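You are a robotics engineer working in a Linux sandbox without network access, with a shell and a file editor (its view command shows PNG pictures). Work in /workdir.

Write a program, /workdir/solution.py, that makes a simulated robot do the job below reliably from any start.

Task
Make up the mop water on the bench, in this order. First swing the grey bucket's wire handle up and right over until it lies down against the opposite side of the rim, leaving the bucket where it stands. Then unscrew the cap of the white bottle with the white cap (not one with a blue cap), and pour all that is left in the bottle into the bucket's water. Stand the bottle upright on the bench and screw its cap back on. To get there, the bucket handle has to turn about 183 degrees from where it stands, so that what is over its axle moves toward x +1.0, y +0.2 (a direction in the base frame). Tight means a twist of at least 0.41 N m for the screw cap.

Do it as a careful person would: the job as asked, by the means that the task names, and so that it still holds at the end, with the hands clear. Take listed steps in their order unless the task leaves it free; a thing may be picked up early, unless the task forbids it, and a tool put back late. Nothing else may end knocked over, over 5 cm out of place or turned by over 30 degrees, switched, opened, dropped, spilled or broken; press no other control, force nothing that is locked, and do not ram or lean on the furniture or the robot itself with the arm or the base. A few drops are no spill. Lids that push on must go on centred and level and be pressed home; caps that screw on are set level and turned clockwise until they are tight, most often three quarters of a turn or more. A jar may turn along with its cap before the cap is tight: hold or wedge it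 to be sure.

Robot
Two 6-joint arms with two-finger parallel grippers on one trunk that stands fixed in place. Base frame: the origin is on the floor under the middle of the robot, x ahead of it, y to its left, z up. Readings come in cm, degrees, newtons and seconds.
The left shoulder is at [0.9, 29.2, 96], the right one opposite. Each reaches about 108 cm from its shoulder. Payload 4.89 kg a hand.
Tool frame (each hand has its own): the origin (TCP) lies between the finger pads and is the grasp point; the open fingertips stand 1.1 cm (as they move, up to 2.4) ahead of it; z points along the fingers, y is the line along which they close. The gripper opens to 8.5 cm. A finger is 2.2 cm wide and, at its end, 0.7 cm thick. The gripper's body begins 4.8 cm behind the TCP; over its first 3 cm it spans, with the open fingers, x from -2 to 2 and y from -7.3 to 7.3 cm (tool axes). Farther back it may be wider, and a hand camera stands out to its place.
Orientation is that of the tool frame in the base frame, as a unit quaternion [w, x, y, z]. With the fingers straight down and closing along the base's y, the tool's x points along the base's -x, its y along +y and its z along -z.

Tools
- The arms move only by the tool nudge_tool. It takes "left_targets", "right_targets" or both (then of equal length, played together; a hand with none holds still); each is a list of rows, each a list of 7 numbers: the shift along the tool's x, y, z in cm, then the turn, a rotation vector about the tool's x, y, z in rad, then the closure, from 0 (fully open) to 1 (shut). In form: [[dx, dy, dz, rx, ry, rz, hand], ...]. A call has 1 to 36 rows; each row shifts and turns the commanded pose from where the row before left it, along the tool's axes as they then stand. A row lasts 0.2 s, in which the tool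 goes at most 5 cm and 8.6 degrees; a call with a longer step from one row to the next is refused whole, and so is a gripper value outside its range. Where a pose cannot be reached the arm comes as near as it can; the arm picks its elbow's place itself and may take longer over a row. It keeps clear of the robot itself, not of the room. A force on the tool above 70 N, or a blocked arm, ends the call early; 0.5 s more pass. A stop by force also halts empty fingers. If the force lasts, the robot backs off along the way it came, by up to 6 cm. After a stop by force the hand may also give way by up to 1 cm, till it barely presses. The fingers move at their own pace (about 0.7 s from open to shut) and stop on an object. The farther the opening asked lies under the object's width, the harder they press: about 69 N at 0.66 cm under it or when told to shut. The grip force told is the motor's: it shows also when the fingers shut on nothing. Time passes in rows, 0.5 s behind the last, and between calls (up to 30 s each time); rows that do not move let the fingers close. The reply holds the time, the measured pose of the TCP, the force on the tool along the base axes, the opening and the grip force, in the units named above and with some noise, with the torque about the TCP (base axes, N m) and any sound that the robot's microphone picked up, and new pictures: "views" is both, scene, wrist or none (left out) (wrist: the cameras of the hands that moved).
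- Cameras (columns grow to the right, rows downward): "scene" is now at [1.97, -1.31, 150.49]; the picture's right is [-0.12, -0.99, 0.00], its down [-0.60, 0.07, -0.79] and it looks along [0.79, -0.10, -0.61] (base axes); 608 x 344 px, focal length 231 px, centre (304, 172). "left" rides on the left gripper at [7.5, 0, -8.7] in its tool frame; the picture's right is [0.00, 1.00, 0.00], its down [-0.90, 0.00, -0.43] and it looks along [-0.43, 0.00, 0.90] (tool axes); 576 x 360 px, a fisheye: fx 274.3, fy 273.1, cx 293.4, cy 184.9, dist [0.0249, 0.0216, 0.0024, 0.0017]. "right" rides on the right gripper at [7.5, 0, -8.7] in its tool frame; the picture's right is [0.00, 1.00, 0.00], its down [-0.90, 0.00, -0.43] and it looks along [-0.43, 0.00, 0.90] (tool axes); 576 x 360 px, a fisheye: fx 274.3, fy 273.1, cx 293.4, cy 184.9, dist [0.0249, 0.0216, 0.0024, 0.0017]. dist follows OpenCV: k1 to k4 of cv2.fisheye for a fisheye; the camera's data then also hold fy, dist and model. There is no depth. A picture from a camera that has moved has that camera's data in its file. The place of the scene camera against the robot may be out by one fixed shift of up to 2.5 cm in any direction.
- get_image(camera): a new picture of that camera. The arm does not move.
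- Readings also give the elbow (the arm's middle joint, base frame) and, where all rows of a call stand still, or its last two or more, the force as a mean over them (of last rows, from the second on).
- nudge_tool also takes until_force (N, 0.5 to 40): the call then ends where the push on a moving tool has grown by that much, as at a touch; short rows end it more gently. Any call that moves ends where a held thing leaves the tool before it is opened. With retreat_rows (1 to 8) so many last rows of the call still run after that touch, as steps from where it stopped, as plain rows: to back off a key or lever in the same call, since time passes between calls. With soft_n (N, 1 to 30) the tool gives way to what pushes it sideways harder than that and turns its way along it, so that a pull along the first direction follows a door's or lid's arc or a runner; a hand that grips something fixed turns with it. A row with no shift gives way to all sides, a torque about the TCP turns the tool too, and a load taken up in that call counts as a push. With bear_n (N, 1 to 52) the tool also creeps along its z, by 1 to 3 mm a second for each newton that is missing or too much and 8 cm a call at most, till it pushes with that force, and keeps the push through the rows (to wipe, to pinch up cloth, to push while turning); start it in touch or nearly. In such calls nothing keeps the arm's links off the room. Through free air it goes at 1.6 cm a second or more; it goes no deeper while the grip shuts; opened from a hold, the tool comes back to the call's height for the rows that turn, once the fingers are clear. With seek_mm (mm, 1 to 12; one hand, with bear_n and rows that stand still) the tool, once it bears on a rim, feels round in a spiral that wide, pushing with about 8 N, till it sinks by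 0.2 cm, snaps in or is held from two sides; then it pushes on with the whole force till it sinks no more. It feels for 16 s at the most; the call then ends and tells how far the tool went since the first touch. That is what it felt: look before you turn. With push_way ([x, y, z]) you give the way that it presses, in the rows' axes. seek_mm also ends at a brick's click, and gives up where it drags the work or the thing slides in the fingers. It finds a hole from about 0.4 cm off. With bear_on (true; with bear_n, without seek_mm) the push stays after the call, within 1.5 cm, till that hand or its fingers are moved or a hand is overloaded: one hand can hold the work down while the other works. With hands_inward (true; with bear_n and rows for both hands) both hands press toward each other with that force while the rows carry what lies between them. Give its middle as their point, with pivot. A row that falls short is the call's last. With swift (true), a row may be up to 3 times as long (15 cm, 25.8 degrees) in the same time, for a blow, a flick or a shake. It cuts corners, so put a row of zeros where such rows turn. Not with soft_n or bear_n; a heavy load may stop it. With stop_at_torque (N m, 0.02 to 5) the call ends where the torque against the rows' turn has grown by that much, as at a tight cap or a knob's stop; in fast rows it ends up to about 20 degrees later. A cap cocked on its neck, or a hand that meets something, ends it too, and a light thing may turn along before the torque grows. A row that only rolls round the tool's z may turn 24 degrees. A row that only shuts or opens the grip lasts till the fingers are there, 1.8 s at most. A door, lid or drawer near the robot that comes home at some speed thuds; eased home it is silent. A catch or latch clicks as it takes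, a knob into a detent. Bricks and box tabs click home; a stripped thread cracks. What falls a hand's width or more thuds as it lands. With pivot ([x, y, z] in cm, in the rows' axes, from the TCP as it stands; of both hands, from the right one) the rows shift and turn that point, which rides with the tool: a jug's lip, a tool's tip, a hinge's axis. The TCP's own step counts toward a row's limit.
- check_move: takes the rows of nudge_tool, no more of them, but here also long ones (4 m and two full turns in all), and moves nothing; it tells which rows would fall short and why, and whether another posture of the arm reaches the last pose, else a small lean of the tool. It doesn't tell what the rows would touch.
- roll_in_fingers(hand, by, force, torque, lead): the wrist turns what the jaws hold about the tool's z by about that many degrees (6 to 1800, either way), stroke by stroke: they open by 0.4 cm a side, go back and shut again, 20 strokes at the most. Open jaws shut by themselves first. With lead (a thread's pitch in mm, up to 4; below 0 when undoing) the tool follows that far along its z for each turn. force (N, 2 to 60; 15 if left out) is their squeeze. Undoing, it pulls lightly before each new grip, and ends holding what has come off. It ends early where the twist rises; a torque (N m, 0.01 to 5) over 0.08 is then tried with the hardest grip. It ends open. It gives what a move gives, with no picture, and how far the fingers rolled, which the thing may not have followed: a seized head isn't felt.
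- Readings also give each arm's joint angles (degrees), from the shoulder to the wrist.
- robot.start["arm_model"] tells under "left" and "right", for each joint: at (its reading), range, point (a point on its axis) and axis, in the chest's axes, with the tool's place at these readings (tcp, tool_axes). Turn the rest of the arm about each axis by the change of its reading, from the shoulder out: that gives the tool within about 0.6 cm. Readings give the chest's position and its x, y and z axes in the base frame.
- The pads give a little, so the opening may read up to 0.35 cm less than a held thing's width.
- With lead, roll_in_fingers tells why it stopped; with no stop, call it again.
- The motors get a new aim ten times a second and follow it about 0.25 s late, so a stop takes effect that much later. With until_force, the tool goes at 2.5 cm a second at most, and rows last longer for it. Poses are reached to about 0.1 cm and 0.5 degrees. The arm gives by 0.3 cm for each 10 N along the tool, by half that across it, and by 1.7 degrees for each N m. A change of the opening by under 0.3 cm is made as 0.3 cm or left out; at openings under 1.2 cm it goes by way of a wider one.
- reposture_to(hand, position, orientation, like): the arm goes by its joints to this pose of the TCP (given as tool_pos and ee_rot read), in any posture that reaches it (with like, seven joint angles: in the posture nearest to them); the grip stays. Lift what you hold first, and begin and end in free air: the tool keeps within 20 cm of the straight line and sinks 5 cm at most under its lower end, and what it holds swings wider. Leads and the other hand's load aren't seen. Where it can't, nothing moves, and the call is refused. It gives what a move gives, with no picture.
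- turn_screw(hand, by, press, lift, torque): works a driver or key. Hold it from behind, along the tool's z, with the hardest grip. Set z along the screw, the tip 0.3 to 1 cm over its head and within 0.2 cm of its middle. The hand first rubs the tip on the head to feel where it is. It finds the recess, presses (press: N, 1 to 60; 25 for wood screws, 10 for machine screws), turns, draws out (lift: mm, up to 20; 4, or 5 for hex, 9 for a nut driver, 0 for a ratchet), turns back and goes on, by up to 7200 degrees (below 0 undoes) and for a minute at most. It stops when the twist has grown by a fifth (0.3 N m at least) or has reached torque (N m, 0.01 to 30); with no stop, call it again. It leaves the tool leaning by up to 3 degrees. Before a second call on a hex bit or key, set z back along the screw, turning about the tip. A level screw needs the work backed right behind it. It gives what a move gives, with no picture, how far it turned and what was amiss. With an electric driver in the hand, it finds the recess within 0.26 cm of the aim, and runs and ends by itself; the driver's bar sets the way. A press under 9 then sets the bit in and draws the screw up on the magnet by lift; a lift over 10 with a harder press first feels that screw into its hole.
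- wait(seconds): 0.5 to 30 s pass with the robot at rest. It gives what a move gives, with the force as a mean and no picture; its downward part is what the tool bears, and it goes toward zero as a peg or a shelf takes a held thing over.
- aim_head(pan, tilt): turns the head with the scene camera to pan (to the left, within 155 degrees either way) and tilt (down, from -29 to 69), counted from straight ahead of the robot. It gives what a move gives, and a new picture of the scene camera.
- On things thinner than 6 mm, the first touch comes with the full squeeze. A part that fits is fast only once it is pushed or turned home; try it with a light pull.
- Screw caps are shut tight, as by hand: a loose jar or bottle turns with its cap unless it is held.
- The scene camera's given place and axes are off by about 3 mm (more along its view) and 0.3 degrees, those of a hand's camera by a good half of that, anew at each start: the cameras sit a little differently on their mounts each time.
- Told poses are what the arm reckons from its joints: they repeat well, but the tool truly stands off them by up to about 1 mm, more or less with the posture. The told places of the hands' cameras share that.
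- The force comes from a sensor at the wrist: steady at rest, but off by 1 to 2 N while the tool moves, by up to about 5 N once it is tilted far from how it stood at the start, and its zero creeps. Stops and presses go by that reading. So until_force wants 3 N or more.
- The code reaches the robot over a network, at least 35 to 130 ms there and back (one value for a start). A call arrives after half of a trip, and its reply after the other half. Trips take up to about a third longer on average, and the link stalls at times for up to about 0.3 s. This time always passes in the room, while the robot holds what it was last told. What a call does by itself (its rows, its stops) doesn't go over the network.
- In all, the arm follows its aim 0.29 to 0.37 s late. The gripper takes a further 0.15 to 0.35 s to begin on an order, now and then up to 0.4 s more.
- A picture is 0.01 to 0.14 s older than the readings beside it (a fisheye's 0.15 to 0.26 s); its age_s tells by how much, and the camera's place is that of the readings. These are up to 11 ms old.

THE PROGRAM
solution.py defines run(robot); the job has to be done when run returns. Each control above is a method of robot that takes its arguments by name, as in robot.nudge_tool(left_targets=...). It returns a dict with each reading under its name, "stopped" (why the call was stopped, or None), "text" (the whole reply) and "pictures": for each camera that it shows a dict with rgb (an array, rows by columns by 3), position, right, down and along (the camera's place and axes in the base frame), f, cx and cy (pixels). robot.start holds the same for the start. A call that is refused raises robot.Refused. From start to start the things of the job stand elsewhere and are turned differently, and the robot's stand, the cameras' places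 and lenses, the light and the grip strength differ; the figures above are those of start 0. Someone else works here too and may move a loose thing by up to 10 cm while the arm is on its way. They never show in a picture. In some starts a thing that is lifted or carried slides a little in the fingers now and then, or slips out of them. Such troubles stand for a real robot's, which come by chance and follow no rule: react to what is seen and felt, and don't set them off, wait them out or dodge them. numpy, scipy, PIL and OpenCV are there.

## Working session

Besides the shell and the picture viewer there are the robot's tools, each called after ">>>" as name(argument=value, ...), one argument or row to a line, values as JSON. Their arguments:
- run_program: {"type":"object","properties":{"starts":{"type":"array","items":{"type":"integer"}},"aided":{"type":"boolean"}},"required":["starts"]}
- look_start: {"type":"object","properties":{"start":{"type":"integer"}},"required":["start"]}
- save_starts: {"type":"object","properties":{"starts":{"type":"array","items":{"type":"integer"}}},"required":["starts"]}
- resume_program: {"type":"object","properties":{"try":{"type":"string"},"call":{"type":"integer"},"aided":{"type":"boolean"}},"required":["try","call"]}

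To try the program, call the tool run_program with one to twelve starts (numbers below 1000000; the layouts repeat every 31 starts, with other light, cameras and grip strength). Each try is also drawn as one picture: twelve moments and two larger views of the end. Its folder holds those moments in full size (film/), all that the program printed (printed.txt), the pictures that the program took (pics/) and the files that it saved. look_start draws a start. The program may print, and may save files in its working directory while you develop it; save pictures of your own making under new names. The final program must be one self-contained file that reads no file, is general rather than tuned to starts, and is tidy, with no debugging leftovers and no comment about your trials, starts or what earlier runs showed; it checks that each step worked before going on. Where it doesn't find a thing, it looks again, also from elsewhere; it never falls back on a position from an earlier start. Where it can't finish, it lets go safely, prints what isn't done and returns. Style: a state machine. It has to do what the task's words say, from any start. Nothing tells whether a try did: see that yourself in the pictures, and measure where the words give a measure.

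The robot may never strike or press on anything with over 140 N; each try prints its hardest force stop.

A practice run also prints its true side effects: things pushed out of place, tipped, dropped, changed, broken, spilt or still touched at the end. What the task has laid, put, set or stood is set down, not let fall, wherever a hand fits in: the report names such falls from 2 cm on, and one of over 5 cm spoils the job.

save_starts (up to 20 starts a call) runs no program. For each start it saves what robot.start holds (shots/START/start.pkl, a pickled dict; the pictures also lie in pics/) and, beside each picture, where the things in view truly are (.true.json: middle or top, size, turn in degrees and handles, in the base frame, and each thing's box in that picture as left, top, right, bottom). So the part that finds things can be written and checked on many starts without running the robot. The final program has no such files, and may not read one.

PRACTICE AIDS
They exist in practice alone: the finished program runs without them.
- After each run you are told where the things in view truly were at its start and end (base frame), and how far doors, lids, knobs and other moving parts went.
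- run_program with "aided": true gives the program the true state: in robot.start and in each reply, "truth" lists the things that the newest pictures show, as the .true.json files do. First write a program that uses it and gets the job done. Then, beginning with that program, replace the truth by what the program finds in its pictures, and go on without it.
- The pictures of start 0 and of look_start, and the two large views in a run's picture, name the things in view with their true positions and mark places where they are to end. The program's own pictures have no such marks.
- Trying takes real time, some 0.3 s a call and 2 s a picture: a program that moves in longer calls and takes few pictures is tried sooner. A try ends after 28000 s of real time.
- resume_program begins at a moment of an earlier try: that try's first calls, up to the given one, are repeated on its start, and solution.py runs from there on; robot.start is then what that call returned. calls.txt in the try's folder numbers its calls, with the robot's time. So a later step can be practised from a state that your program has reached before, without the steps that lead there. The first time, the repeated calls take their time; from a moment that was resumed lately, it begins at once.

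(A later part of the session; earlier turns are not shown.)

>>> resume_program(
  try="026_start230",
  call=108,
  aided=true,
)

```text
start 230: the program ran to its end; ended at 381 s after 49 calls; force stops 0; side effects: flask neutral is still touched; flask neutral/cap is still touched; picture: runs/035_start230/film.png
truly, at the start (base frame, cm): bucket handle middle [43.5, 18.9, 109.8], turned to 93.0 degrees (shut 93.0, open -93.0); neutral cleaner bottle middle [60.6, -28.2, 96.6], turned 143.0 degrees; bucket middle [56.3, 22.3, 99.2], turned -75.0 degrees; pad bench top top [87.3, 10.0, 86.0], turned -90.0 degrees; screw cap middle [60.6, -28.2, 106.6], turned 143.0 degrees
truly, at the end (base frame, cm): neutral cleaner bottle middle [58.8, -21.8, 96.6], turned 168.0 degrees; bucket middle [56.3, 22.3, 99.2], turned -75.0 degrees; pad bench top top [87.3, 10.0, 86.0], turned -90.0 degrees; screw cap middle [58.6, -21.8, 107.3], turned -22.0 degrees; damp mop pad middle [83.0, -19.0, 86.5], its own corners [[76.9, 0.9, 86.5], [75.6, -38.4, 86.5], [89.1, -38.9, 86.5], [90.4, 0.4, 86.5]], 100% lying open; glove drawer middle [64.0, -45.7, 71.9], slid to 0.0 (shut 0.0, open 40.0); sponge middle [86.0, -50.0, 87.6]; brush drawer middle [64.0, 10.0, 71.9], slid to 0.0 (shut 0.0, open 40.0)
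truly, parts that move: bucket handle turns from 93 (shut) to -93 (open) degrees: 93 at the start, -93 to 93 on the way, -93 at the end; glove drawer slides from 0 (shut) to 400 (open) mm: 0 at the start, 0 to 0 on the way, 0 at the end; brush drawer slides from 0 (shut) to 400 (open) mm: 0 at the start, 0 to 0 on the way, 0 at the end
```

```bash
cd /workdir && grep -v '^ *$' runs/035_start230/printed.txt | cut -c1-220
```

```text
start tcp [ 59.69 -21.82 118.15] w 3.33 cap ([59.7, -21.8, 117.4], 1, array([-0.01,  0.01,  0.75])) bottle ([58.9, -21.7, 96.6], 0)
  > find_bottle (array([ 58.93, -21.87,  86.04]), np.float64(79.5), np.float64(0.411701102708244))
[ 58.93 -21.87 108.14]
touch tcp [ 58.95 -21.88 108.44] w 3.26 cap ([58.9, -21.8, 108.1], 1, array([0.04, 0.08, 0.34])) bottle ([58.9, -21.7, 96.6], 0)
  probes [(0.91, False), (0.84, False), (0.62, True), (0.29, True)]
probed tcp [ 58.93 -21.81 108.67] w 3.26 cap ([58.9, -21.8, 108.3], 1, array([0.03, 0.01, 0.37])) bottle ([58.9, -21.7, 96.6], 0)
touch tcp [ 58.94 -21.8  107.51] w 3.26 cap ([58.9, -21.7, 107.2], 1, array([0.03, 0.1 , 0.31])) bottle ([58.9, -21.7, 96.6], 0)
None
sought tcp [ 58.97 -21.84 107.49] w 3.26 cap ([58.9, -21.8, 107.1], 1, array([0.07, 0.05, 0.39])) bottle ([58.9, -21.7, 96.6], 0)
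  probes [(0.33, True), (0.19, True), (0.34, True), (0.22, True)]
probed tcp [ 58.98 -21.83 107.7 ] w 3.26 cap ([59.0, -21.8, 107.3], 1, array([-0.02,  0.03,  0.4 ])) bottle ([58.9, -21.8, 96.6], 0)
touch tcp [ 59.   -21.87 107.52] w 3.26 cap ([59.0, -21.8, 107.2], 1, array([-0.01,  0.07,  0.32])) bottle ([58.9, -21.8, 96.6], 0)
None
sought tcp [ 58.69 -21.9  107.47] w 3.26 cap ([58.6, -21.9, 107.1], 1, array([0.09, 0.  , 0.37])) bottle ([58.8, -21.8, 96.6], 1)
  probes [(0.28, True), (0.21, True), (0.34, True), (0.2, True)]
probed tcp [ 58.65 -21.88 107.64] w 3.26 cap ([58.6, -21.8, 107.3], 1, array([0.05, 0.08, 0.34])) bottle ([58.8, -21.8, 96.6], 1)
```

```bash
cd /workdir && wc -l src/*.py && cat src/e_job.py
```

```text
  249 src/a_geom.py
  172 src/b_motion.py
   57 src/c_view.py
  219 src/c_work.py
  224 src/d_plans.py
  508 src/e_job.py
 1429 total


WORK_AREA = np.array([66.0, 0.0, 86.0])
TIGHT_TORQUE = 0.8
MOST_TRIES = 7


class Job:
    """The state machine: each state does one step, checks it and returns the next state."""

    STEPS = {"swung": "swinging the bucket's handle over", "poured": "pouring the bottle out",
             "closed": "screwing the cap back on"}

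    def __init__(self, robot):
        self.room = Room()
        self.body = Body(robot, self.room)
        self.done = set()
        self.views, self.overlaps = [], cycle((1.2, 1.7, 0.8))
        self.goal_side = self.direction = self.stand = self.way = self.path = self.cap_top = None
        self.cap_off = self.cap_askew = self.lifted = False

    # Looking

    def look(self, hand, target, distance, direction, dips=(50, 40, 60)):
        """A picture of a place, looking about in a direction and well down, from a pose that the hand gets to easily."""
        body = self.body
        for aside, dip in product((0, -20, 20, -40, 40), dips):
            sight = unit(heading(direction + aside) - np.tan(np.radians(dip)) * UP)
            goal = looking(target - distance * sight, target, body.flip(hand))
            if body.margin(hand, goal[None]) > 3.5:
                body.travel(hand, goal)
                return [body.picture(hand)]
        return []

    def withdraw(self, hand):
        self.body.travel(hand, watching(hand, self.body.flip(hand)))

    def sight_bottle(self, views, reach, least=None):
        """Whether the views show the bottle standing within reach of where it was; its place is noted if so."""
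        if not views:
            return False
        least = least or (0.32 if self.cap_off else 0.42)
        foot, yaw, score = find_bottle(views, self.room.bottle, reach, not self.cap_off)
        if score > least:
            self.room.bottle, self.room.bottle_yaw = foot, yaw
        return score > least

    def still_there(self):
        before = self.room.bottle
        return self.sight_bottle([self.body.picture("right")], 12) and np.linalg.norm(self.room.bottle - before) < 1.5

    def hover(self, angle):
        self.body.travel("right", self.body.rolled("right", pinching(self.room.bottle, LOOK_LIFT), angle))

    def over_neck(self, lift):
        """The right hand's pose, rolled as it is, round the screwed-on cap or so far above it."""
        return pose(pinching(self.room.bottle, lift)[:3, 3], self.body.aim["right"][:3, :3])

    def look_down(self):
        """Two pictures with the right hand turned opposite ways, whose errors cancel."""
        body, views = self.body, []
        for angle in (-90, 90):
            body.spin("right", angle)
            views.append(body.picture("right"))
        return views

    def aim_at_neck(self):
        """The right hand's pose round the screwed-on cap."""
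        views = self.look_down()
        self.body.spin("right", 0)
        if not self.sight_bottle(views, 4, least=0.25):
            raise Trouble("the bottle's neck is not in sight")
        return self.over_neck(0)

    def held_foot(self):
        """Where the foot of the bottle in the left hand is: the bottle may have slid."""
        T = self.body.pose("left")
        foot, score = find_held_bottle(self.body.picture("left"), T)
        return foot if score > 0.18 else T[:3, 3] - HOLD_HEIGHT * UP

    # Feeling

    def feel_cap(self, pinch):
        """The height of the cap's top, felt with the shut fingers. They end open above it."""
        body = self.body
        body.go("right", shifted(pinch, 4.2 * UP), step=1.5)
        body.grip("right", 0)
        if not body.move("right", pinch, step=0.15, until_force=4):
            raise Trouble("the cap is not under the fingers")
        top = body.pose("right")[2, 3] - fingertip(0)
        body.go("right", shifted(body.aim["right"], 1.5 * UP), step=1.0)
        body.grip("right", CAP_OPENING)
        return top

    def cap_caught(self):
        """Whether the cap in the fingers has come down round the neck, which then keeps it from moving aside."""
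        body = self.body
        free = shifted(body.aim["right"], 0.2 * UP)
        body.go("right", free)
        caught = body.move("right", shifted(free, free[:3, 1]), step=0.1, until_force=5)
        body.go("right", free)
        return bool(caught)

    def set_down(self, hand, height, opening=FULL_OPENING):
        """Lower what is about so high above the bench till it bears, and open the fingers."""
        body = self.body
        if not body.move(hand, shifted(body.aim[hand], -(height + 1.5) * UP), step=0.3, until_force=5):
            raise Trouble("what the %s hand holds does not come to rest on the bench" % hand)
        body.grip(hand, opening)

    def grip_bottle(self, hand):
        self.body.grip(hand, BOTTLE_WIDTH - 0.9)
        if not self.body.holds(hand, BOTTLE_WIDTH):
            raise Trouble("the %s hand has no hold of the bottle" % hand)

    def has_cap(self):
        return self.body.holds("right", CAP_WIDTH)

    def grip_cap(self):
        if not self.has_cap():
            self.body.grip("right", 0)
        if not self.has_cap():
            raise Trouble("the right hand has no hold of the cap")

    def grip_afresh(self):
        """Stand the open bottle on the bench under the left hand and take it again at the right height."""
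        body, foot = self.body, self.held_foot()
        self.set_down("left", foot[2] - self.room.top)
        body.go("left", pose([*foot[:2], self.stand[2, 3]], body.aim["left"][:3, :3]), step=1.0)
        self.grip_bottle("left")

    def carry_bottle(self, way):
        """Take the bottle with the right hand, which waits before it, carry it along a way and stand it at the end."""
        body, room = self.body, self.room
        body.go("right", backed(way[0], 8), step=1.5)
        body.move("right", way[0], step=0.5, until_force=5)
        if np.linalg.norm((body.aim["right"] - way[0])[:3, 3]) > 0.8:
            raise Trouble("the right hand does not get round the bottle")
        self.grip_bottle("right")
        stopped = body.move("right", way[1], step=0.5) or body.move("right", *way[2:-1], step=1.0, angle=4.0)
        room.bottle, room.fallen = np.append(body.aim["right"][:2, 3], room.top), False
        if stopped:
            raise Trouble("carrying the bottle was cut short: " + stopped)
        self.set_down("right", way[-2][2, 3] - way[-1][2, 3] + 1)
        body.go("right", backed(body.aim["right"], CLASP_APPROACH), step=1.5)

    def let_go(self, hand):
        """Leave the bottle standing, but keep the loose cap, and draw the hand back if it is near anything."""
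        body, room = self.body, self.room
        keeps_cap = hand == "right" and self.cap_off and self.has_cap()
        if body.holds(hand, BOTTLE_WIDTH):
            place = body.pose(hand)[:3, 3]
            if place[0] < room.edge + 3 or np.linalg.norm((place - room.bucket)[:2]) < RIM_RADIUS + 4:
                raise Trouble("there is no bench under the bottle")
            self.set_down(hand, place[2] - room.top - 5)
        elif not keeps_cap and (body.holds(hand, body.width(hand)) or body.width(hand) > CAP_WIDTH):
            body.grip(hand, min(body.width(hand) + 2.6, FULL_OPENING))
        if body.gap(hand, body.joints(hand)[None]) < 3:
            body.move(hand, backed(body.aim[hand], LOOK_LIFT), step=1.2, until_force=15)
        if not keeps_cap:
            body.grip(hand, FULL_OPENING)

    # The states: the handle

    def survey(self):
        room = self.room
        for shift in (0, 28, -28):
            middle = WORK_AREA + [0, shift, 0]
            self.views = [view for hand, y in (("left", 9), ("right", -9))
                          for view in self.look(hand, middle + [0, y, 18], 52, -3 * y)]
            bucket, score = find_bucket(self.views, middle) if self.views else (None, 0)
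            if score > 0.4:
                room.bucket, room.top, room.edge = bucket, bucket[2], find_edge(self.views, bucket)
                room.bottle = find_bottle(self.views, bucket + [4, -35, 0], 32)[0]
                return self.find_handle
        raise Trouble("the bucket is not in sight")

    def find_handle(self):
        """See on which side the handle lies. Where the rim hides it, look from further round."""
        room = self.room
        side, doubt, score = find_handle(self.views, room.bucket)
        over = lambda: self.goal_side is not None and abs(wrap(side - self.goal_side)) + doubt < 60
        first = 1 if self.goal_side is not None and wrap(self.goal_side) > 45 else -1
        for (out, bearing_out, direction), sense in product(((10, 30, 95), (18, 10, 80), (16, 100, 30)), (first, -first)):
            if score < 0.2 or (doubt > 8 and not over()):
                hand = "left" if sense > 0 else "right"
                self.withdraw(Body.OTHER[hand])
                self.views += self.look(hand, room.axle + out * heading(sense * bearing_out), 35, -sense * direction, (48, 56, 40))
                side, doubt, score = find_handle(self.views, room.bucket)
        if score < 0.12 or (doubt > 14 and not over()):
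            raise Trouble("the bucket's handle is not seen lying on the rim")
        room.handle_side = side
        if self.goal_side is None:
            self.goal_side = side + 180
        if not over():
            return self.swing_handle
        self.done.add("swung")
        return self.find_bottle

    def swing_handle(self):
        body, room = self.body, self.room
        hand, *lie = plan_swing(body, room)
        self.withdraw(body.OTHER[hand])
        body.travel(hand, backed(fork_path(room, *lie)[0][0], 9))
        close = [body.picture(hand)]
        if settle(close, bucket_shape, room.bucket, 0.4, rise=1)[1] < 0.2:
            return self.survey
        room.bucket = settle(self.views + close, bucket_shape, room.bucket, 0.4, rise=1)[0]
        room.handle_side += np.clip(wrap(find_handle(self.views + close, room.bucket)[0] - room.handle_side), -4, 4)
        path, openings = fork_path(room, *lie, overlap=next(self.overlaps))
        body.go(hand, backed(path[0], 9), path[0], step=1.0, until_force=6)
        for part, force in ((slice(1, 12), 7), (slice(12, 31), 12), (slice(31, None), 12)):
            if body.follow(hand, path[part], openings[part], until_force=force):
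                break
        body.go(hand, backed(body.aim[hand], 7), step=1.5)
        body.grip(hand, FULL_OPENING)
        self.withdraw(hand)
        return self.survey

    # The states: getting hold of the bottle

    def find_bottle(self):
        room = self.room
        self.views = self.look("right", room.bottle + CAP_TOP * UP, 30, 0, (65, 55, 45))
        if not self.sight_bottle(self.views, 14):
            return self.search_bottle
        self.direction = plan_hold(self.body, room)
        if self.has_cap() and (self.direction is None or self.cap_askew):
            return self.park_cap
        if self.direction is None:
            return self.shift_bottle
        return self.fetch_cap if self.cap_off and not self.has_cap() else self.hold_bottle

    def search_bottle(self):
        """Look more widely, first round where the bottle was, and also for a bottle that has fallen over."""
        room = self.room
        at = lambda aside: np.array([room.edge + 20, room.bucket[1] + aside, room.top])
        for hand, middle in (("right", room.bottle), ("right", at(-58)), ("right", at(-28)), ("right", at(-5)), ("left", at(30))):
            self.withdraw(Body.OTHER[hand])
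            self.views = [view for way in (-25, 25) for view in self.look(hand, middle + [10, 0, 8], 45, way, (65, 55))]
            if not self.views:
                continue
            standing, fallen = find_bottle(self.views, middle, 24, not self.cap_off), find_fallen_bottle(self.views, middle, 24)
            place, yaw, score = max(standing, fallen, key=lambda fit: fit[2])
            if score > 0.3:
                room.bottle, room.bottle_yaw, room.fallen = place, yaw, score > standing[2]
                return self.find_bottle if not room.fallen else self.park_cap if self.has_cap() else self.raise_bottle
        raise Trouble("the white bottle is not in sight")

    def raise_bottle(self):
        """Stand the fallen bottle up where both hands reach it."""
        body, room = self.body, self.room
        self.withdraw("left")
        body.grip("right", FULL_OPENING)
        body.travel("right", backed(plan_raise(body, room)[0], CLASP_APPROACH))
        place, yaw, score = find_fallen_bottle([body.picture("right")], room.bottle, 0)
        if score < 0.25:
            return self.search_bottle
        moved = np.linalg.norm(place - room.bottle) > 3 or abs(wrap(yaw - room.bottle_yaw)) > 10
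        room.bottle, room.bottle_yaw = place, yaw
        if moved:
            return self.raise_bottle
        if self.cap_off and "poured" not in self.done:
            print("The open bottle has fallen over: some of what was in it may be spilt.")
        way = plan_raise(body, room)
        body.travel("right", backed(way[0], CLASP_APPROACH))
        self.carry_bottle(way)
        return self.find_bottle

    def shift_bottle(self):
        """Carry the standing bottle, low over the bench, to where both hands reach it."""
        body, room = self.body, self.room
        self.withdraw("left")
        planned, (way, self.direction) = room.bottle, plan_shift(body, room)
        body.grip("right", FULL_OPENING)
        body.travel("right", backed(way[0], CLASP_APPROACH))
        if not self.still_there():
            return self.find_bottle
        way[:2] = [shifted(T, room.bottle - planned) for T in way[:2]]
        self.carry_bottle(way)
        return self.hold_bottle if self.still_there() and not self.cap_off else self.find_bottle

    def hold_bottle(self):
        body, room = self.body, self.room
        if not self.cap_off:
            body.grip("right", CAP_OPENING)
        self.hover(-90)
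        body.bend_wrist("left", -1)
        body.travel("left", backed(holding(room.bottle, self.direction), 11))
        if not self.still_there():
            self.withdraw("left")
            return self.find_bottle
        self.stand = holding(room.bottle, self.direction)
        body.go("left", backed(self.stand, 7), step=1.5)
        body.go("left", self.stand, step=0.7, until_force=6)
        self.grip_bottle("left")
        return self.go_on() if self.cap_off else self.unscrew_cap

    def go_on(self):
        """The state that comes with the open bottle standing in the left hand."""
        return self.seat_cap if "poured" in self.done else self.lift_bottle

    # The states: putting the loose cap down and taking it up

    def park_cap(self):
        body, room = self.body, self.room
        spot, angle = plan_parking(body, room, self.views)
        above = lambda lift: body.rolled("right", pinching(spot, ON_BENCH + lift), angle)
        body.travel("right", above(18))
        room.cap = spot
        body.go("right", above(2), step=1.5)
        self.set_down("right", 2, CAP_OPENING)
        body.go("right", above(2), above(18), step=1.5)
        return self.search_bottle if room.fallen else self.shift_bottle if self.direction is None else self.fetch_cap

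    def fetch_cap(self):
        body, room = self.body, self.room
        body.grip("right", CAP_OPENING)
        for offset, way in (([0, 0, 0], 0), ([0, -15, 0], 35), ([0, 15, 0], -35)):
            views = self.look("right", room.cap + offset, 42, way, (75, 65))
            place, score = find_cap(views, room.cap + offset, 24) if views else (None, 0)
            if score > 0.55:
                break
        else:
            raise Trouble("the cap is not seen lying flat on the bench")
        room.cap, angle = place, plan_reach(body, place)
        if angle is None:
            raise Trouble("the right hand does not get to the cap")
        body.travel("right", body.rolled("right", pinching(place, ON_BENCH + 18), -90))
        room.cap = find_cap(self.look_down(), place, 2)[0]
        body.spin("right", angle)
        pinch = pose(pinching(room.cap, ON_BENCH)[:3, 3], body.aim["right"][:3, :3])
        height = self.feel_cap(pinch) - room.top - CAP_HEIGHT
        if not -0.5 < height < 1.2:
            raise Trouble("the cap does not lie with its opening down")
        body.go("right", shifted(pinch, (height + 0.15) * UP), step=0.5, until_force=8)
        self.grip_cap()
        body.go("right", shifted(pinch, 3 * UP), shifted(pinch, 18 * UP), step=1.5)
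        self.grip_cap()
        room.cap, self.cap_askew = None, False
        return self.find_bottle

    # The states: opening, pouring and closing

    def unscrew_cap(self):
        body, room = self.body, self.room
        pinch = self.aim_at_neck()
        top = self.feel_cap(pinch)
        if self.cap_top is None:
            self.cap_top = top
            room.top = room.bottle[2] = top - CAP_TOP
        pinch[2, 3] = top - CAP_HEIGHT / 2 + PINCH_DEPTH
        body.go("right", pinch, step=0.5, until_force=8)
        for _ in range(3):
            self.grip_cap()
            body.roll("right", by=-900, force=50, lead=-3)
            self.grip_cap()
            if not body.move("right", shifted(body.aim["right"], 2.5 * UP), step=0.4, until_force=10):
                break
        else:
            raise Trouble("the cap does not come off")
        self.grip_cap()
        self.cap_off = True
        body.go("right", self.over_neck(LOOK_LIFT), step=1.5)
        return self.go_on()

    def lift_bottle(self):
        body, room = self.body, self.room
        body.spin("right", 0)
        plan = plan_pour(body, room, self.stand[:3, 3] - HOLD_HEIGHT * UP, self.direction, body.hull("right"))
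        if plan is None:
            raise Trouble("the left hand finds no way to pour")
        self.way, self.path = plan
        self.lifted = True
        body.go("left", self.way[0], step=0.5)
        body.go("left", self.way[1], step=1.5)
        foot = self.held_foot()
        if foot[2] < room.top + POUR_LIFT - 1.5 and foot[0] > room.edge + 3.5:
            self.grip_afresh()
            body.go("left", self.way[1], step=0.5)
        body.go("left", *self.way[2:], step=2.5, angle=5.0)
        return self.pour

    def pour(self):
        body = self.body
        body.rest(1.5)
        full = body.force("left")[2]
        body.go("left", *self.path[1:], step=4.9, angle=8.4)
        weights = []
        while len(weights) < 3 or (len(weights) < 10 and weights[-1] - weights[-3] > 0.3):
            body.rest(2)
            weights.append(body.force("left")[2])
        body.go("left", *self.path[-3::-2], step=4.9, angle=8.4)
        body.rest(1.5)
        if body.force("left")[2] - full < 0.3 and "tipped" not in self.done:
            self.done.add("tipped")
            return self.pour
        self.done.add("poured")
        return self.stand_bottle

    def stand_bottle(self):
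        body = self.body
        if body.aim["left"][2, 0] < 0.99:
            body.go("left", self.path[0], step=2.5, angle=5.0)
        slid = max(0, body.pose("left")[2, 3] - HOLD_HEIGHT - self.held_foot()[2])
        low = [shifted(T, slid * UP) for T in self.way[:2]]
        if body.aim["left"][2, 3] > low[1][2, 3] + 5:
            body.go("left", self.way[2], shifted(low[1], 3 * UP), step=2.5, angle=5.0)
        body.go("left", *low[::-1], step=1.0, until_force=8)
        self.grip_afresh()
        self.lifted = False
        return self.go_on()

    def seat_cap(self):
        """Lower the cap onto the neck. It may have slid in the fingers, so its seat is felt, not told from the height."""
        body = self.body
        if not self.has_cap():
            raise Trouble("the cap has left the right hand")
        pinch = self.aim_at_neck()
        body.go("right", shifted(pinch, 3.0 * UP), step=1.5)
        for width in (0, 4, 8):
            body.move("right", shifted(pinch, -1.2 * UP), step=0.25, until_force=5)
            if width and self.has_cap():
                body.follow("right", [body.aim["right"]] * 10, bear_n=10, seek_mm=width)
            if self.has_cap() and self.cap_caught():
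                break
            self.grip_cap()
            body.go("right", pose([*pinch[:2, 3], body.aim["right"][2, 3]], pinch[:3, :3]))
        else:
            self.cap_askew = True
            raise Trouble("the cap does not go over the neck")
        self.cap_off = False
        body.go("right", shifted(body.aim["right"], -0.2 * UP))
        body.grip("right", CAP_WIDTH + 1.2)
        body.go("right", shifted(body.aim["right"], (pinch[2, 3] + 0.3 - body.aim["right"][2, 3]) * UP), step=0.5)
        return self.tighten_cap

    def tighten_cap(self):
        body = self.body
        pinch = body.aim["right"]
        tight = "torque asked" in body.roll("right", by=720, force=30, lead=3, torque=TIGHT_TORQUE)
        body.grip("right", CAP_OPENING)
        home = self.feel_cap(pose(pinch[:3, 3], body.aim["right"][:3, :3])) < self.cap_top + 0.15
        self.hover(0)
        if not (tight and home):
            return self.unscrew_cap
        self.done.add("closed")
        return self.finish

    # The states: ending, and going on after a trouble

    def finish(self):
        body = self.body
        body.grip("left", FULL_OPENING)
        body.go("left", backed(body.aim["left"], 11), step=1.2)
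        if not self.sight_bottle([body.picture("right")], 5):
            print("The closed bottle is not seen standing where it was put.")
        for hand in body.arm:
            self.withdraw(hand)
        return None

    def recover(self):
        """Pick the job up again: clear the hands and look where things are."""
        body, room = self.body, self.room
        if self.lifted and body.holds("left", BOTTLE_WIDTH):
            return self.stand_bottle
        if self.lifted:
            room.bottle, self.lifted = np.append(body.pose("left")[:2, 3], room.top), False
        for hand in ("right", "left"):
            self.let_go(hand)
        if "closed" in self.done:
            return None
        self.withdraw("left")
        if self.cap_off and room.cap is None and not self.has_cap():
            self.hover(0)
            views = [body.picture("right")]
            capped, bare = (find_bottle(views, room.bottle, 3, state)[2] for state in (True, False))
            self.cap_off = capped < max(bare, 0.3)
            room.cap = room.bottle if self.cap_off else None
        return self.search_bottle if "swung" in self.done else self.survey

    def give_up(self):
        """Put down what is held, as far as that can be done safely, and take the hands away."""
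        body = self.body
        for step in (lambda: self.lifted and body.holds("left", BOTTLE_WIDTH) and self.stand_bottle(),
                     lambda: self.let_go("right"),
                     lambda: self.let_go("left") or self.withdraw("left"),
                     lambda: self.has_cap() and self.park_cap(),
                     lambda: self.let_go("right") or self.withdraw("right")):
            with suppress(Trouble, body.robot.Refused):
                step()
        return None


def run(robot):
    job, tries = Job(robot), Counter()
    state = job.survey
    while state:
        tries[state] += 1
        if tries[state] > MOST_TRIES and state != job.recover:
            state = job.give_up
        try:
            state = state()
        except (Trouble, robot.Refused) as trouble:
            print("%s: %s" % (state.__name__, trouble))
            state = job.give_up if state == job.recover else job.recover
    missing = [words for step, words in Job.STEPS.items() if step not in job.done]
    print("Not done: " + "; ".join(missing) if missing else "The mop water is made up.")
```

```bash
cd /workdir && cat src/a_geom.py src/b_motion.py
```

```text
from collections import Counter
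from contextlib import suppress
from itertools import cycle, product

import cv2
import numpy as np
from scipy.ndimage import uniform_filter1d
from scipy.spatial.transform import Rotation

UP = np.array([0.0, 0.0, 1.0])
AHEAD = np.array([1.0, 0.0, 0.0])
NOBODY = np.zeros((0, 4))

# The gripper (cm).
FULL_OPENING = 8.5
HALF_FINGER = 1.1
CAMERA_PLACE = np.array([7.5, 0.0, -8.7])

# The things of the job (cm).
BUCKET_HEIGHT = 26.5
RIM_RADIUS = 13.5
BUCKET_EDGES = [(13.55, 26.42), (13.65, 25.45), (13.85, 25.9), (10.35, 0.3)]
AXLE_UNDER_RIM = 2.0
HANDLE_RADIUS = 14.55
HANDLE_REST = -3.0
GRIP_RADIUS = 0.85
GRIP_LENGTH = 9.2
BOTTLE_WIDTH = 6.8
SQUARENESS = 3.7
BOTTLE_PROFILE = [(3.4, 0.4), (3.4, 17.4), (2.8, 18.55), (1.17, 19.25)]
NECK_WIDTH = 2.24
MOUTH_HEIGHT = 21.2
NECK_PROFILE = [(NECK_WIDTH / 2, 19.4), (NECK_WIDTH / 2, MOUTH_HEIGHT)]
CAP_TOP = 21.5
CAP_RADIUS = 1.7
CAP_WIDTH = 2 * CAP_RADIUS
CAP_HEIGHT = 1.8


def unit(v):
    v = np.asarray(v, float)
    return v / np.linalg.norm(v, axis=-1, keepdims=True)


def heading(degrees):
    a = np.radians(degrees)
    return np.stack([np.cos(a), np.sin(a), np.zeros_like(a)], -1)


def bearing(v):
    return np.degrees(np.arctan2(v[..., 1], v[..., 0]))


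def wrap(degrees, period=360.0):
    return (degrees + period / 2) % period - period / 2


def turn(axis, degrees):
    return Rotation.from_rotvec(unit(axis) * np.radians(degrees)).as_matrix()


def rotation_vector(R):
    return Rotation.from_matrix(R).as_rotvec()


def axes(z, x):
    """Tool axes with z as given and x as near to the given one as can be."""
    z = unit(z)
    x = unit(x - z * np.dot(x, z))
    return np.column_stack([x, np.cross(z, x), z])


def pose(p, R):
    T = np.eye(4)
    T[:3, :3], T[:3, 3] = R, p
    return T


def shifted(T, d):
    return pose(T[:3, 3] + d, T[:3, :3])


def backed(T, distance):
    return shifted(T, -distance * T[:3, 2])


def between(T0, T1, step=2.0, angle=5.0):
    """Poses on the straight way from T0 (left out) to T1."""
    d = T1[:3, 3] - T0[:3, 3]
    v = rotation_vector(T0[:3, :3].T @ T1[:3, :3])
    n = max(1, int(np.ceil(max(np.linalg.norm(d) / step, np.degrees(np.linalg.norm(v)) / angle) - 1e-6)))
    s = np.arange(1, n + 1)[:, None] / n
    out = np.tile(np.eye(4), (n, 1, 1))
    out[:, :3, :3] = T0[:3, :3] @ Rotation.from_rotvec(s * v).as_matrix()
    out[:, :3, 3] = T0[:3, 3] + s * d
    return out


def through(corners, step=2.0, angle=5.0):
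    return np.concatenate([between(a, b, step, angle) for a, b in zip(corners, corners[1:])])


def fingertip(opening):
    """How far the fingertips stand ahead of the TCP at an opening."""
    return 1.1 + 0.93 * (np.sqrt(5.7 ** 2 - (opening / 2 - 0.5) ** 2) - 4.29)


class Arm:
    """Closed-form kinematics of one arm and a hull of spheres round it."""

    JOINTS = [0, 1, 3, 4, 5, 6]
    TIGHTEST_FOLD = 155.0

    def __init__(self, start, hand):
        model = start["arm_model"][hand]
        point = np.array(model["point"]) + start["chest position"]
        normal = np.array(model["axis"][1])
        flat = lambda v: np.linalg.norm(v - normal * (v @ normal))
        self.side = np.sign(model["axis"][0][2])
        self.base = point[0]
        self.upper = flat(point[3] - point[0])
        self.fore = flat(point[4] - point[3])
        self.offset = abs((point[5] - point[0]) @ normal)
        along = np.array(model["tool_axes"][2])
        reach = np.array(model["tcp"]) + start["chest position"] - point[5]
        self.hand = reach @ along
        self.wrist = np.linalg.norm(reach - along * self.hand)
        self.low, self.high = np.array(model["range"])[self.JOINTS].T
        self.high[2] = min(self.high[2], self.TIGHTEST_FOLD)

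    def _links(self, q):
        q1, q2, q3, q4, q5, q6 = np.radians(np.moveaxis(q, -1, 0))[..., None]
        out = np.cos(q1) * AHEAD + self.side * np.sin(q1) * np.array([0, 1, 0])
        inward = self.side * np.cross(UP, out)
        pitch = q2 + q3 - q4
        elbow = self.base + self.upper * (np.sin(q2) * out + np.cos(q2) * UP)
        fore = elbow + self.fore * (np.sin(q2 + q3) * out + np.cos(q2 + q3) * UP)
        link = np.cos(pitch) * out - np.sin(pitch) * UP
        wrist = fore + self.offset * inward + self.wrist * link
        z = np.cos(q5) * inward - np.sin(q5) * (np.sin(pitch) * out + np.cos(pitch) * UP)
        x = self.side * np.sin(q6) * np.cross(link, z) - np.cos(q6) * link
        T = np.zeros(q.shape[:-1] + (4, 4))
        T[..., :3, :] = np.stack([x, np.cross(z, x), z, wrist + self.hand * z], -1)
        T[..., 3, 3] = 1
        return T, elbow, fore, wrist, inward, link

    def forward(self, q):
        return self._links(np.asarray(q, float))[0]

    def inverse(self, T, flip):
        """Joint angles for poses T, the wrist bent to the side flip (1 or -1); NaN out of reach."""
        x, z = T[..., :3, 0], T[..., :3, 2]
        w = T[..., :3, 3] - self.hand * z - self.base
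        dot = lambda a, b: (a * b).sum(-1)
        with np.errstate(invalid="ignore", divide="ignore"):
            q1 = self.side * np.radians(bearing(w)) - np.arcsin(self.offset / np.hypot(w[..., 0], w[..., 1]))
            out = heading(np.degrees(self.side * q1))
            q5 = flip * np.arccos(np.clip(self.side * dot(np.cross(UP, out), z), -1, 1))
            pitch = np.arctan2(-flip * dot(z, out), -flip * z[..., 2])
            r = dot(w, out) - self.wrist * np.cos(pitch)
            h = w[..., 2] + self.wrist * np.sin(pitch)
            q3 = np.arccos((r * r + h * h - self.upper ** 2 - self.fore ** 2) / (2 * self.upper * self.fore))
            q2 = np.arctan2(r, h) - np.arctan2(self.fore * np.sin(q3), self.upper + self.fore * np.cos(q3))
        link = np.cos(pitch)[..., None] * out - np.sin(pitch)[..., None] * UP
        q6 = np.arctan2(self.side * dot(x, np.cross(link, z)), -dot(x, link))
        q = np.degrees(np.stack([q1, q2, q3, q2 + q3 - pitch, q5, q6], -1))
        middle = (self.low + self.high) / 2
        return middle + wrap(q - middle)

    def ease(self, q):
        """Degrees by which a run of postures stays off the joints' ends and singular postures."""
        room = np.minimum(q - self.low, self.high - q).min(-1)
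        room = np.minimum(room, np.minimum(q[..., 2] - 10, np.abs(q[..., 4]) - 12))
        room = np.nan_to_num(room, nan=-90.0).min(-1)
        jump = np.nan_to_num(np.abs(np.diff(q, axis=-2, prepend=q[..., :1, :]))).max((-1, -2))
        return np.where(jump > 40, -90.0, room)

    def hull(self, q, opening, fingers=True):
        """Spheres (x, y, z, radius) round the arm, the hand and its camera."""
        T, elbow, fore, wrist, inward, link = self._links(q)
        z, shoulder = T[..., :3, 2], self.base + self.offset * inward
        bend = fore + self.offset * inward
        rods = [(shoulder, elbow + self.offset * inward, 6.5, 6), (elbow, elbow + 17 * inward, 6.8, 3),
                (elbow, fore, 4.8, 9), (fore - 3 * inward, bend, 4.8, 4), (bend - 3 * link, wrist, 4.8, 4),
                (wrist - 3 * z, wrist + 14.5 * z, 4.6, 5)]
        parts = []
        for a, b, radius, count in rods:
            centres = a[..., None, :] + np.linspace(0, 1, count)[:, None] * (b - a)[..., None, :]
            parts.append(np.concatenate([centres, np.full(centres.shape[:-1] + (1,), radius)], -1))
        half, tip = opening / 2, fingertip(opening)
        local = [(8.0, 0, -10.2, 3.3), (4.5, 0, -11.5, 2.5), (-3.5, 0, -10.5, 2.2)]
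        for s in (-1, 1):
            local += [(0, s * 4.3, -8.2, 2.2), (0, s * (half + 1.4), tip - 6.5, 1.8), (0, s * (half + 1.2), tip - 4.4, 1.5)]
            if fingers:
                local += [(0, s * (half + 0.4), tip - d, 1.1) for d in (0.8, 2.4)]
        return np.concatenate(parts + [placed(T, np.array(local))], -2)

    def own_gap(self, spheres):
        """The least gap between the hand and the two long links of its own arm; the robot wants more for its fingers."""
        links, hand = spheres[..., :18, None, :], spheres[..., None, 29:, :]
        gaps = np.linalg.norm(links[..., :3] - hand[..., :3], axis=-1) - links[..., 3] - hand[..., 3]
        gaps[..., :5] += 2.0
        gaps[..., 5:] -= 2.0
        return np.nan_to_num(gaps, nan=-90.0).min((-1, -2, -3))


def placed(T, spheres):
    """Spheres given in the tool's axes, in the base frame."""
    centres = np.einsum("...ij,kj->...ki", T[..., :3, :3], spheres[:, :3]) + T[..., None, :3, 3]
    return np.concatenate([centres, np.broadcast_to(spheres[:, 3:], centres.shape[:-1] + (1,))], -1)


class Room:
    """What has been seen so far, and the free space that it leaves."""

    def __init__(self):
        self.top = self.edge = self.bucket = self.bottle = self.cap = None
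        self.handle_side = self.bottle_yaw = None
        self.fallen = False

    @property
    def axle(self):
        return self.bucket + (BUCKET_HEIGHT - AXLE_UNDER_RIM) * UP

    def clearance(self, spheres, bottle=True, others=None):
        """The least gap between runs of spheres and other spheres, the bench and what stands on it, as far as known."""
        p, radius = spheres[..., :3], spheres[..., 3]

        def corner(a, b):
            return np.hypot(np.maximum(a, 0), np.maximum(b, 0)) + np.minimum(np.maximum(a, b), 0)

        def off(centre):
            return np.hypot(p[..., 0] - centre[0], p[..., 1] - centre[1])

        gaps = [np.full(radius.shape, 90.0)]
        if others is not None:
            gaps.append((np.linalg.norm(p[..., None, :] - others[:, :3], axis=-1) - others[:, 3]).min(-1))
        if self.bucket is not None:
            depth, height, r = p[..., 0] - self.edge, p[..., 2] - self.top, off(self.bucket)
            gaps += [corner(-depth, height), corner(-depth - 4, height + 6), corner(48 - depth, height - 90),
                     corner(r - RIM_RADIUS + 0.12 * (BUCKET_HEIGHT - height), height - BUCKET_HEIGHT),
                     np.hypot(r - RIM_RADIUS - 0.4, height - BUCKET_HEIGHT + 2.0) - 1.7]
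        if bottle and self.bottle is not None:
            height, r = p[..., 2] - self.top, off(self.bottle)
            blocks = [(CAP_TOP / 2, BOTTLE_WIDTH)] if self.fallen else [(4.3, CAP_TOP - 3), (CAP_RADIUS, CAP_TOP)]
            gaps += [corner(r - wide, height - tall) for wide, tall in blocks]
        if self.cap is not None:
            gaps.append(corner(off(self.cap) - CAP_RADIUS, p[..., 2] - self.top - CAP_HEIGHT))
        return np.nan_to_num(np.min(gaps, 0) - radius, nan=-90.0).min((-1, -2))


class Trouble(Exception):
    """A step cannot be carried out as planned."""


class Body:
    """The robot's two hands: their readings, their aims and collision-checked travel."""

    OTHER = {"left": "right", "right": "left"}
    TRUNK = np.array([(-8, 0, z, 3.5) for z in range(84, 147, 5)] + [(-2, y, 152, 7) for y in (-5, 0, 5)]
                     + [(3, y, 70, 12) for y in range(-48, 49, 12)])

    def __init__(self, robot, room):
        self.robot, self.room, self.reading = robot, room, robot.start
        self.arm = {hand: Arm(robot.start, hand) for hand in self.OTHER}
        self.aim = {hand: self.pose(hand) for hand in self.OTHER}
        self.opening = {hand: FULL_OPENING for hand in self.OTHER}

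    def pose(self, hand):
        w, *xyz = self.reading[hand + "_ee_rot"]
        return pose(self.reading[hand + "_tool_pos"], Rotation.from_quat([*xyz, w]).as_matrix())

    def joints(self, hand):
        return np.array(self.reading[hand + "_joint angles"])[Arm.JOINTS]

    def flip(self, hand):
        return np.sign(self.joints(hand)[4])

    def width(self, hand):
        return self.reading[hand + "_grip_width"]

    def force(self, hand):
        return np.array(self.reading[hand + "_force"])

    def holds(self, hand, width):
        return self.reading[hand + "_grip_force"] > 5 and abs(self.width(hand) - width) < 0.55

    def picture(self, camera):
        self.rest(0.5)
        picture = self.robot.get_image(camera=camera)["pictures"][camera]
        return View(picture, self.hull(camera) if camera in self.arm else NOBODY)

    def rest(self, seconds):
        self.reading = self.robot.wait(seconds=seconds)

    def follow(self, hand, path, openings=None, **options):
        """Take the tool through poses, one row each. Tells why it stopped early, if it did."""
        openings = np.broadcast_to(self.opening[hand] if openings is None else openings, len(path))
        for first in range(0, len(path), 36):
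            rows, T = [], self.aim[hand]
            for goal, opening in zip(path[first:first + 36], openings[first:]):
                step = np.linalg.inv(T) @ goal
                rows.append([*step[:3, 3].tolist(), *rotation_vector(step[:3, :3]).tolist(),
                             float(np.clip(1 - opening / FULL_OPENING, 0, 1))])
                T, self.opening[hand] = goal, opening
            self.reading = self.robot.nudge_tool(**{hand + "_targets": rows}, views="none", **options)
            stopped, now = self.reading["stopped"], self.pose(hand)
            miss = np.linalg.norm(now[:3, 3] - T[:3, 3])
            if not stopped and "bear_n" not in options:
                if miss > 1.5 or np.linalg.norm(rotation_vector(now[:3, :3].T @ T[:3, :3])) > 0.1:
                    stopped = "the pose is out of reach"
                elif miss > 0.15 and np.linalg.norm(self.force(hand)) < 6:
                    T = pose(now[:3, 3], T[:3, :3])
            self.aim[hand] = now if stopped or "bear_n" in options else T
            if stopped:
                return stopped
        return None

    def move(self, hand, *corners, step=3.0, angle=7.0, **options):
        """Go straight from pose to pose. Tells why it stopped early, if it did."""
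        return self.follow(hand, through([self.aim[hand], *corners], step, angle), **options)

    def go(self, hand, *corners, **options):
        """The same, where nothing should stop the hand."""
        stopped = self.move(hand, *corners, **options)
        if stopped:
            raise Trouble("the %s hand was stopped: %s" % (hand, stopped))

    def grip(self, hand, opening):
        self.follow(hand, [self.aim[hand]], opening)

    def roll(self, hand, **options):
        """Turn what the fingers hold, stroke by stroke. Tells why it stopped."""
        self.reading = self.robot.roll_in_fingers(hand=hand, **options)
        self.aim[hand] = self.pose(hand)
        self.opening[hand] = 0.0 if self.reading[hand + "_grip_force"] > 5 else self.width(hand)
        return self.reading["stopped"] or ""

    def rolled(self, hand, T, angle):
        """The pose T, turned about the tool's z till the last joint stands at an angle."""
        arm = self.arm[hand]
        return pose(T[:3, 3], T[:3, :3] @ turn([0, 0, 1], arm.side * (angle - arm.inverse(T, self.flip(hand))[5])))

    def spin(self, hand, angle):
        """Turn the hand on the spot till its last joint stands at an angle."""
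        angles = np.linspace(self.joints(hand)[5], angle, 4)[1:]
        self.go(hand, *(self.rolled(hand, self.aim[hand], a) for a in angles), angle=18)

    def hull(self, hand):
        return self.arm[hand].hull(self.joints(hand), self.width(hand))

    def gap(self, hand, q, opening=None, load=None, fingers=True, bottle=True, others=None):
        """The least room round an arm, with its load, over runs of postures."""
        arm = self.arm[hand]
        spheres = arm.hull(q, self.width(hand) if opening is None else opening, fingers)
        own = arm.own_gap(spheres)
        if load is not None:
            spheres = np.concatenate([spheres, placed(arm.forward(q), load)], -2)
        others = self.hull(self.OTHER[hand]) if others is None else others
        others = np.concatenate([others + np.outer(others[:, 3] > 4, [0, 0, 0, 1.5]), self.TRUNK])
        return np.minimum(own, self.room.clearance(spheres[..., 3:, :], bottle, others))

    def margin(self, hand, paths, flip=None, **options):
        """How easily the hand can follow runs of poses: room in cm, with 3 degrees of the joints counted as 1."""
        q = self.arm[hand].inverse(paths, flip or self.flip(hand))
        return np.minimum(self.arm[hand].ease(q) / 3, self.gap(hand, q, **options))

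    def travel(self, hand, goal, **options):
        """Go through free air to a pose, by the joints."""
        arm = self.arm[hand]
        q0, q1 = self.joints(hand), arm.inverse(goal, self.flip(hand))
        if arm.ease(q1[None]) < 0:
            raise Trouble("the %s hand cannot reach a pose" % hand)
        corners = self._route(hand, q0, q1, **options)
        path = np.concatenate([self._stride(arm, a, b) for a, b in zip(corners, corners[1:])])
        self.go(hand, *path[:-1], goal, step=4.9, angle=8.4)

    def _route(self, hand, q0, q1, **options):
        """Postures from q0 to q1 with free straight ways between them: at most two more, with as much room as is found."""
        arm, rng = self.arm[hand], np.random.default_rng(0)
        tightest, stiffest = self.gap(hand, np.array([q0, q1]), **options) - 0.5, min(0, arm.ease(q0[None])) - 1

        def free(a, b):
            q = a + np.linspace(0, 1, 15)[:, None] * (b - a)
            return (arm.ease(q) > stiffest and (np.sign(q[:, 4]) == self.flip(hand)).all()
                    and self.gap(hand, q, **options) >= min(wanted, tightest))

        for wanted in (4.0, 2.5, 1.5):
            onward, homeward = [], []
            for spread in np.linspace(0, 50, 250):
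                via = (q0 + q1) / 2 + rng.normal(size=6) * [1, 1, 1, 1, 1, 0] * spread
                first, last = free(q0, via), free(via, q1)
                if first and last:
                    return [q0, via, q1]
                onward += [via] * bool(first)
                homeward += [via] * bool(last)
            for a, b in sorted(product(onward[:20], homeward[:20]), key=lambda pair: np.linalg.norm(pair[0] - pair[1])):
                if free(a, b):
                    return [q0, a, b, q1]
        raise Trouble("the %s hand finds no free way" % hand)

    def bend_wrist(self, hand, flip):
        """Bend the wrist to the side flip, high above the bench, by a small move of that joint alone."""
        if self.flip(hand) == flip:
            return
        before, after = (np.array([-35, -10, 75, 30, 16 * side, 0.0]) for side in (-flip, flip))
        self.travel(hand, self.arm[hand].forward(before))
        goal = self.arm[hand].forward(after)
        *xyz, w = Rotation.from_matrix(goal[:3, :3]).as_quat().tolist()
        self.reading = self.robot.reposture_to(hand=hand, position=goal[:3, 3].tolist(), orientation=[w, *xyz],
                                               like=np.insert(after, 2, 0).tolist())
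        self.aim[hand] = self.pose(hand)

    @staticmethod
    def _stride(arm, q0, q1):
        """Poses a row apart along a straight line of the joints."""
        T = arm.forward(q0 + np.linspace(0, 1, 21)[:, None] * (q1 - q0))
        shift = np.linalg.norm(np.diff(T[:, :3, 3], axis=0), axis=1).max()
        spin = np.linalg.norm(rotation_vector(T[:-1, :3, :3].transpose(0, 2, 1) @ T[1:, :3, :3]), axis=1).max()
        count = int(np.ceil(20 * max(shift / 3.8, np.degrees(spin) / 7.0, 1e-3)))
        return arm.forward(q0 + np.linspace(0, 1, count + 1)[1:, None] * (q1 - q0))
```

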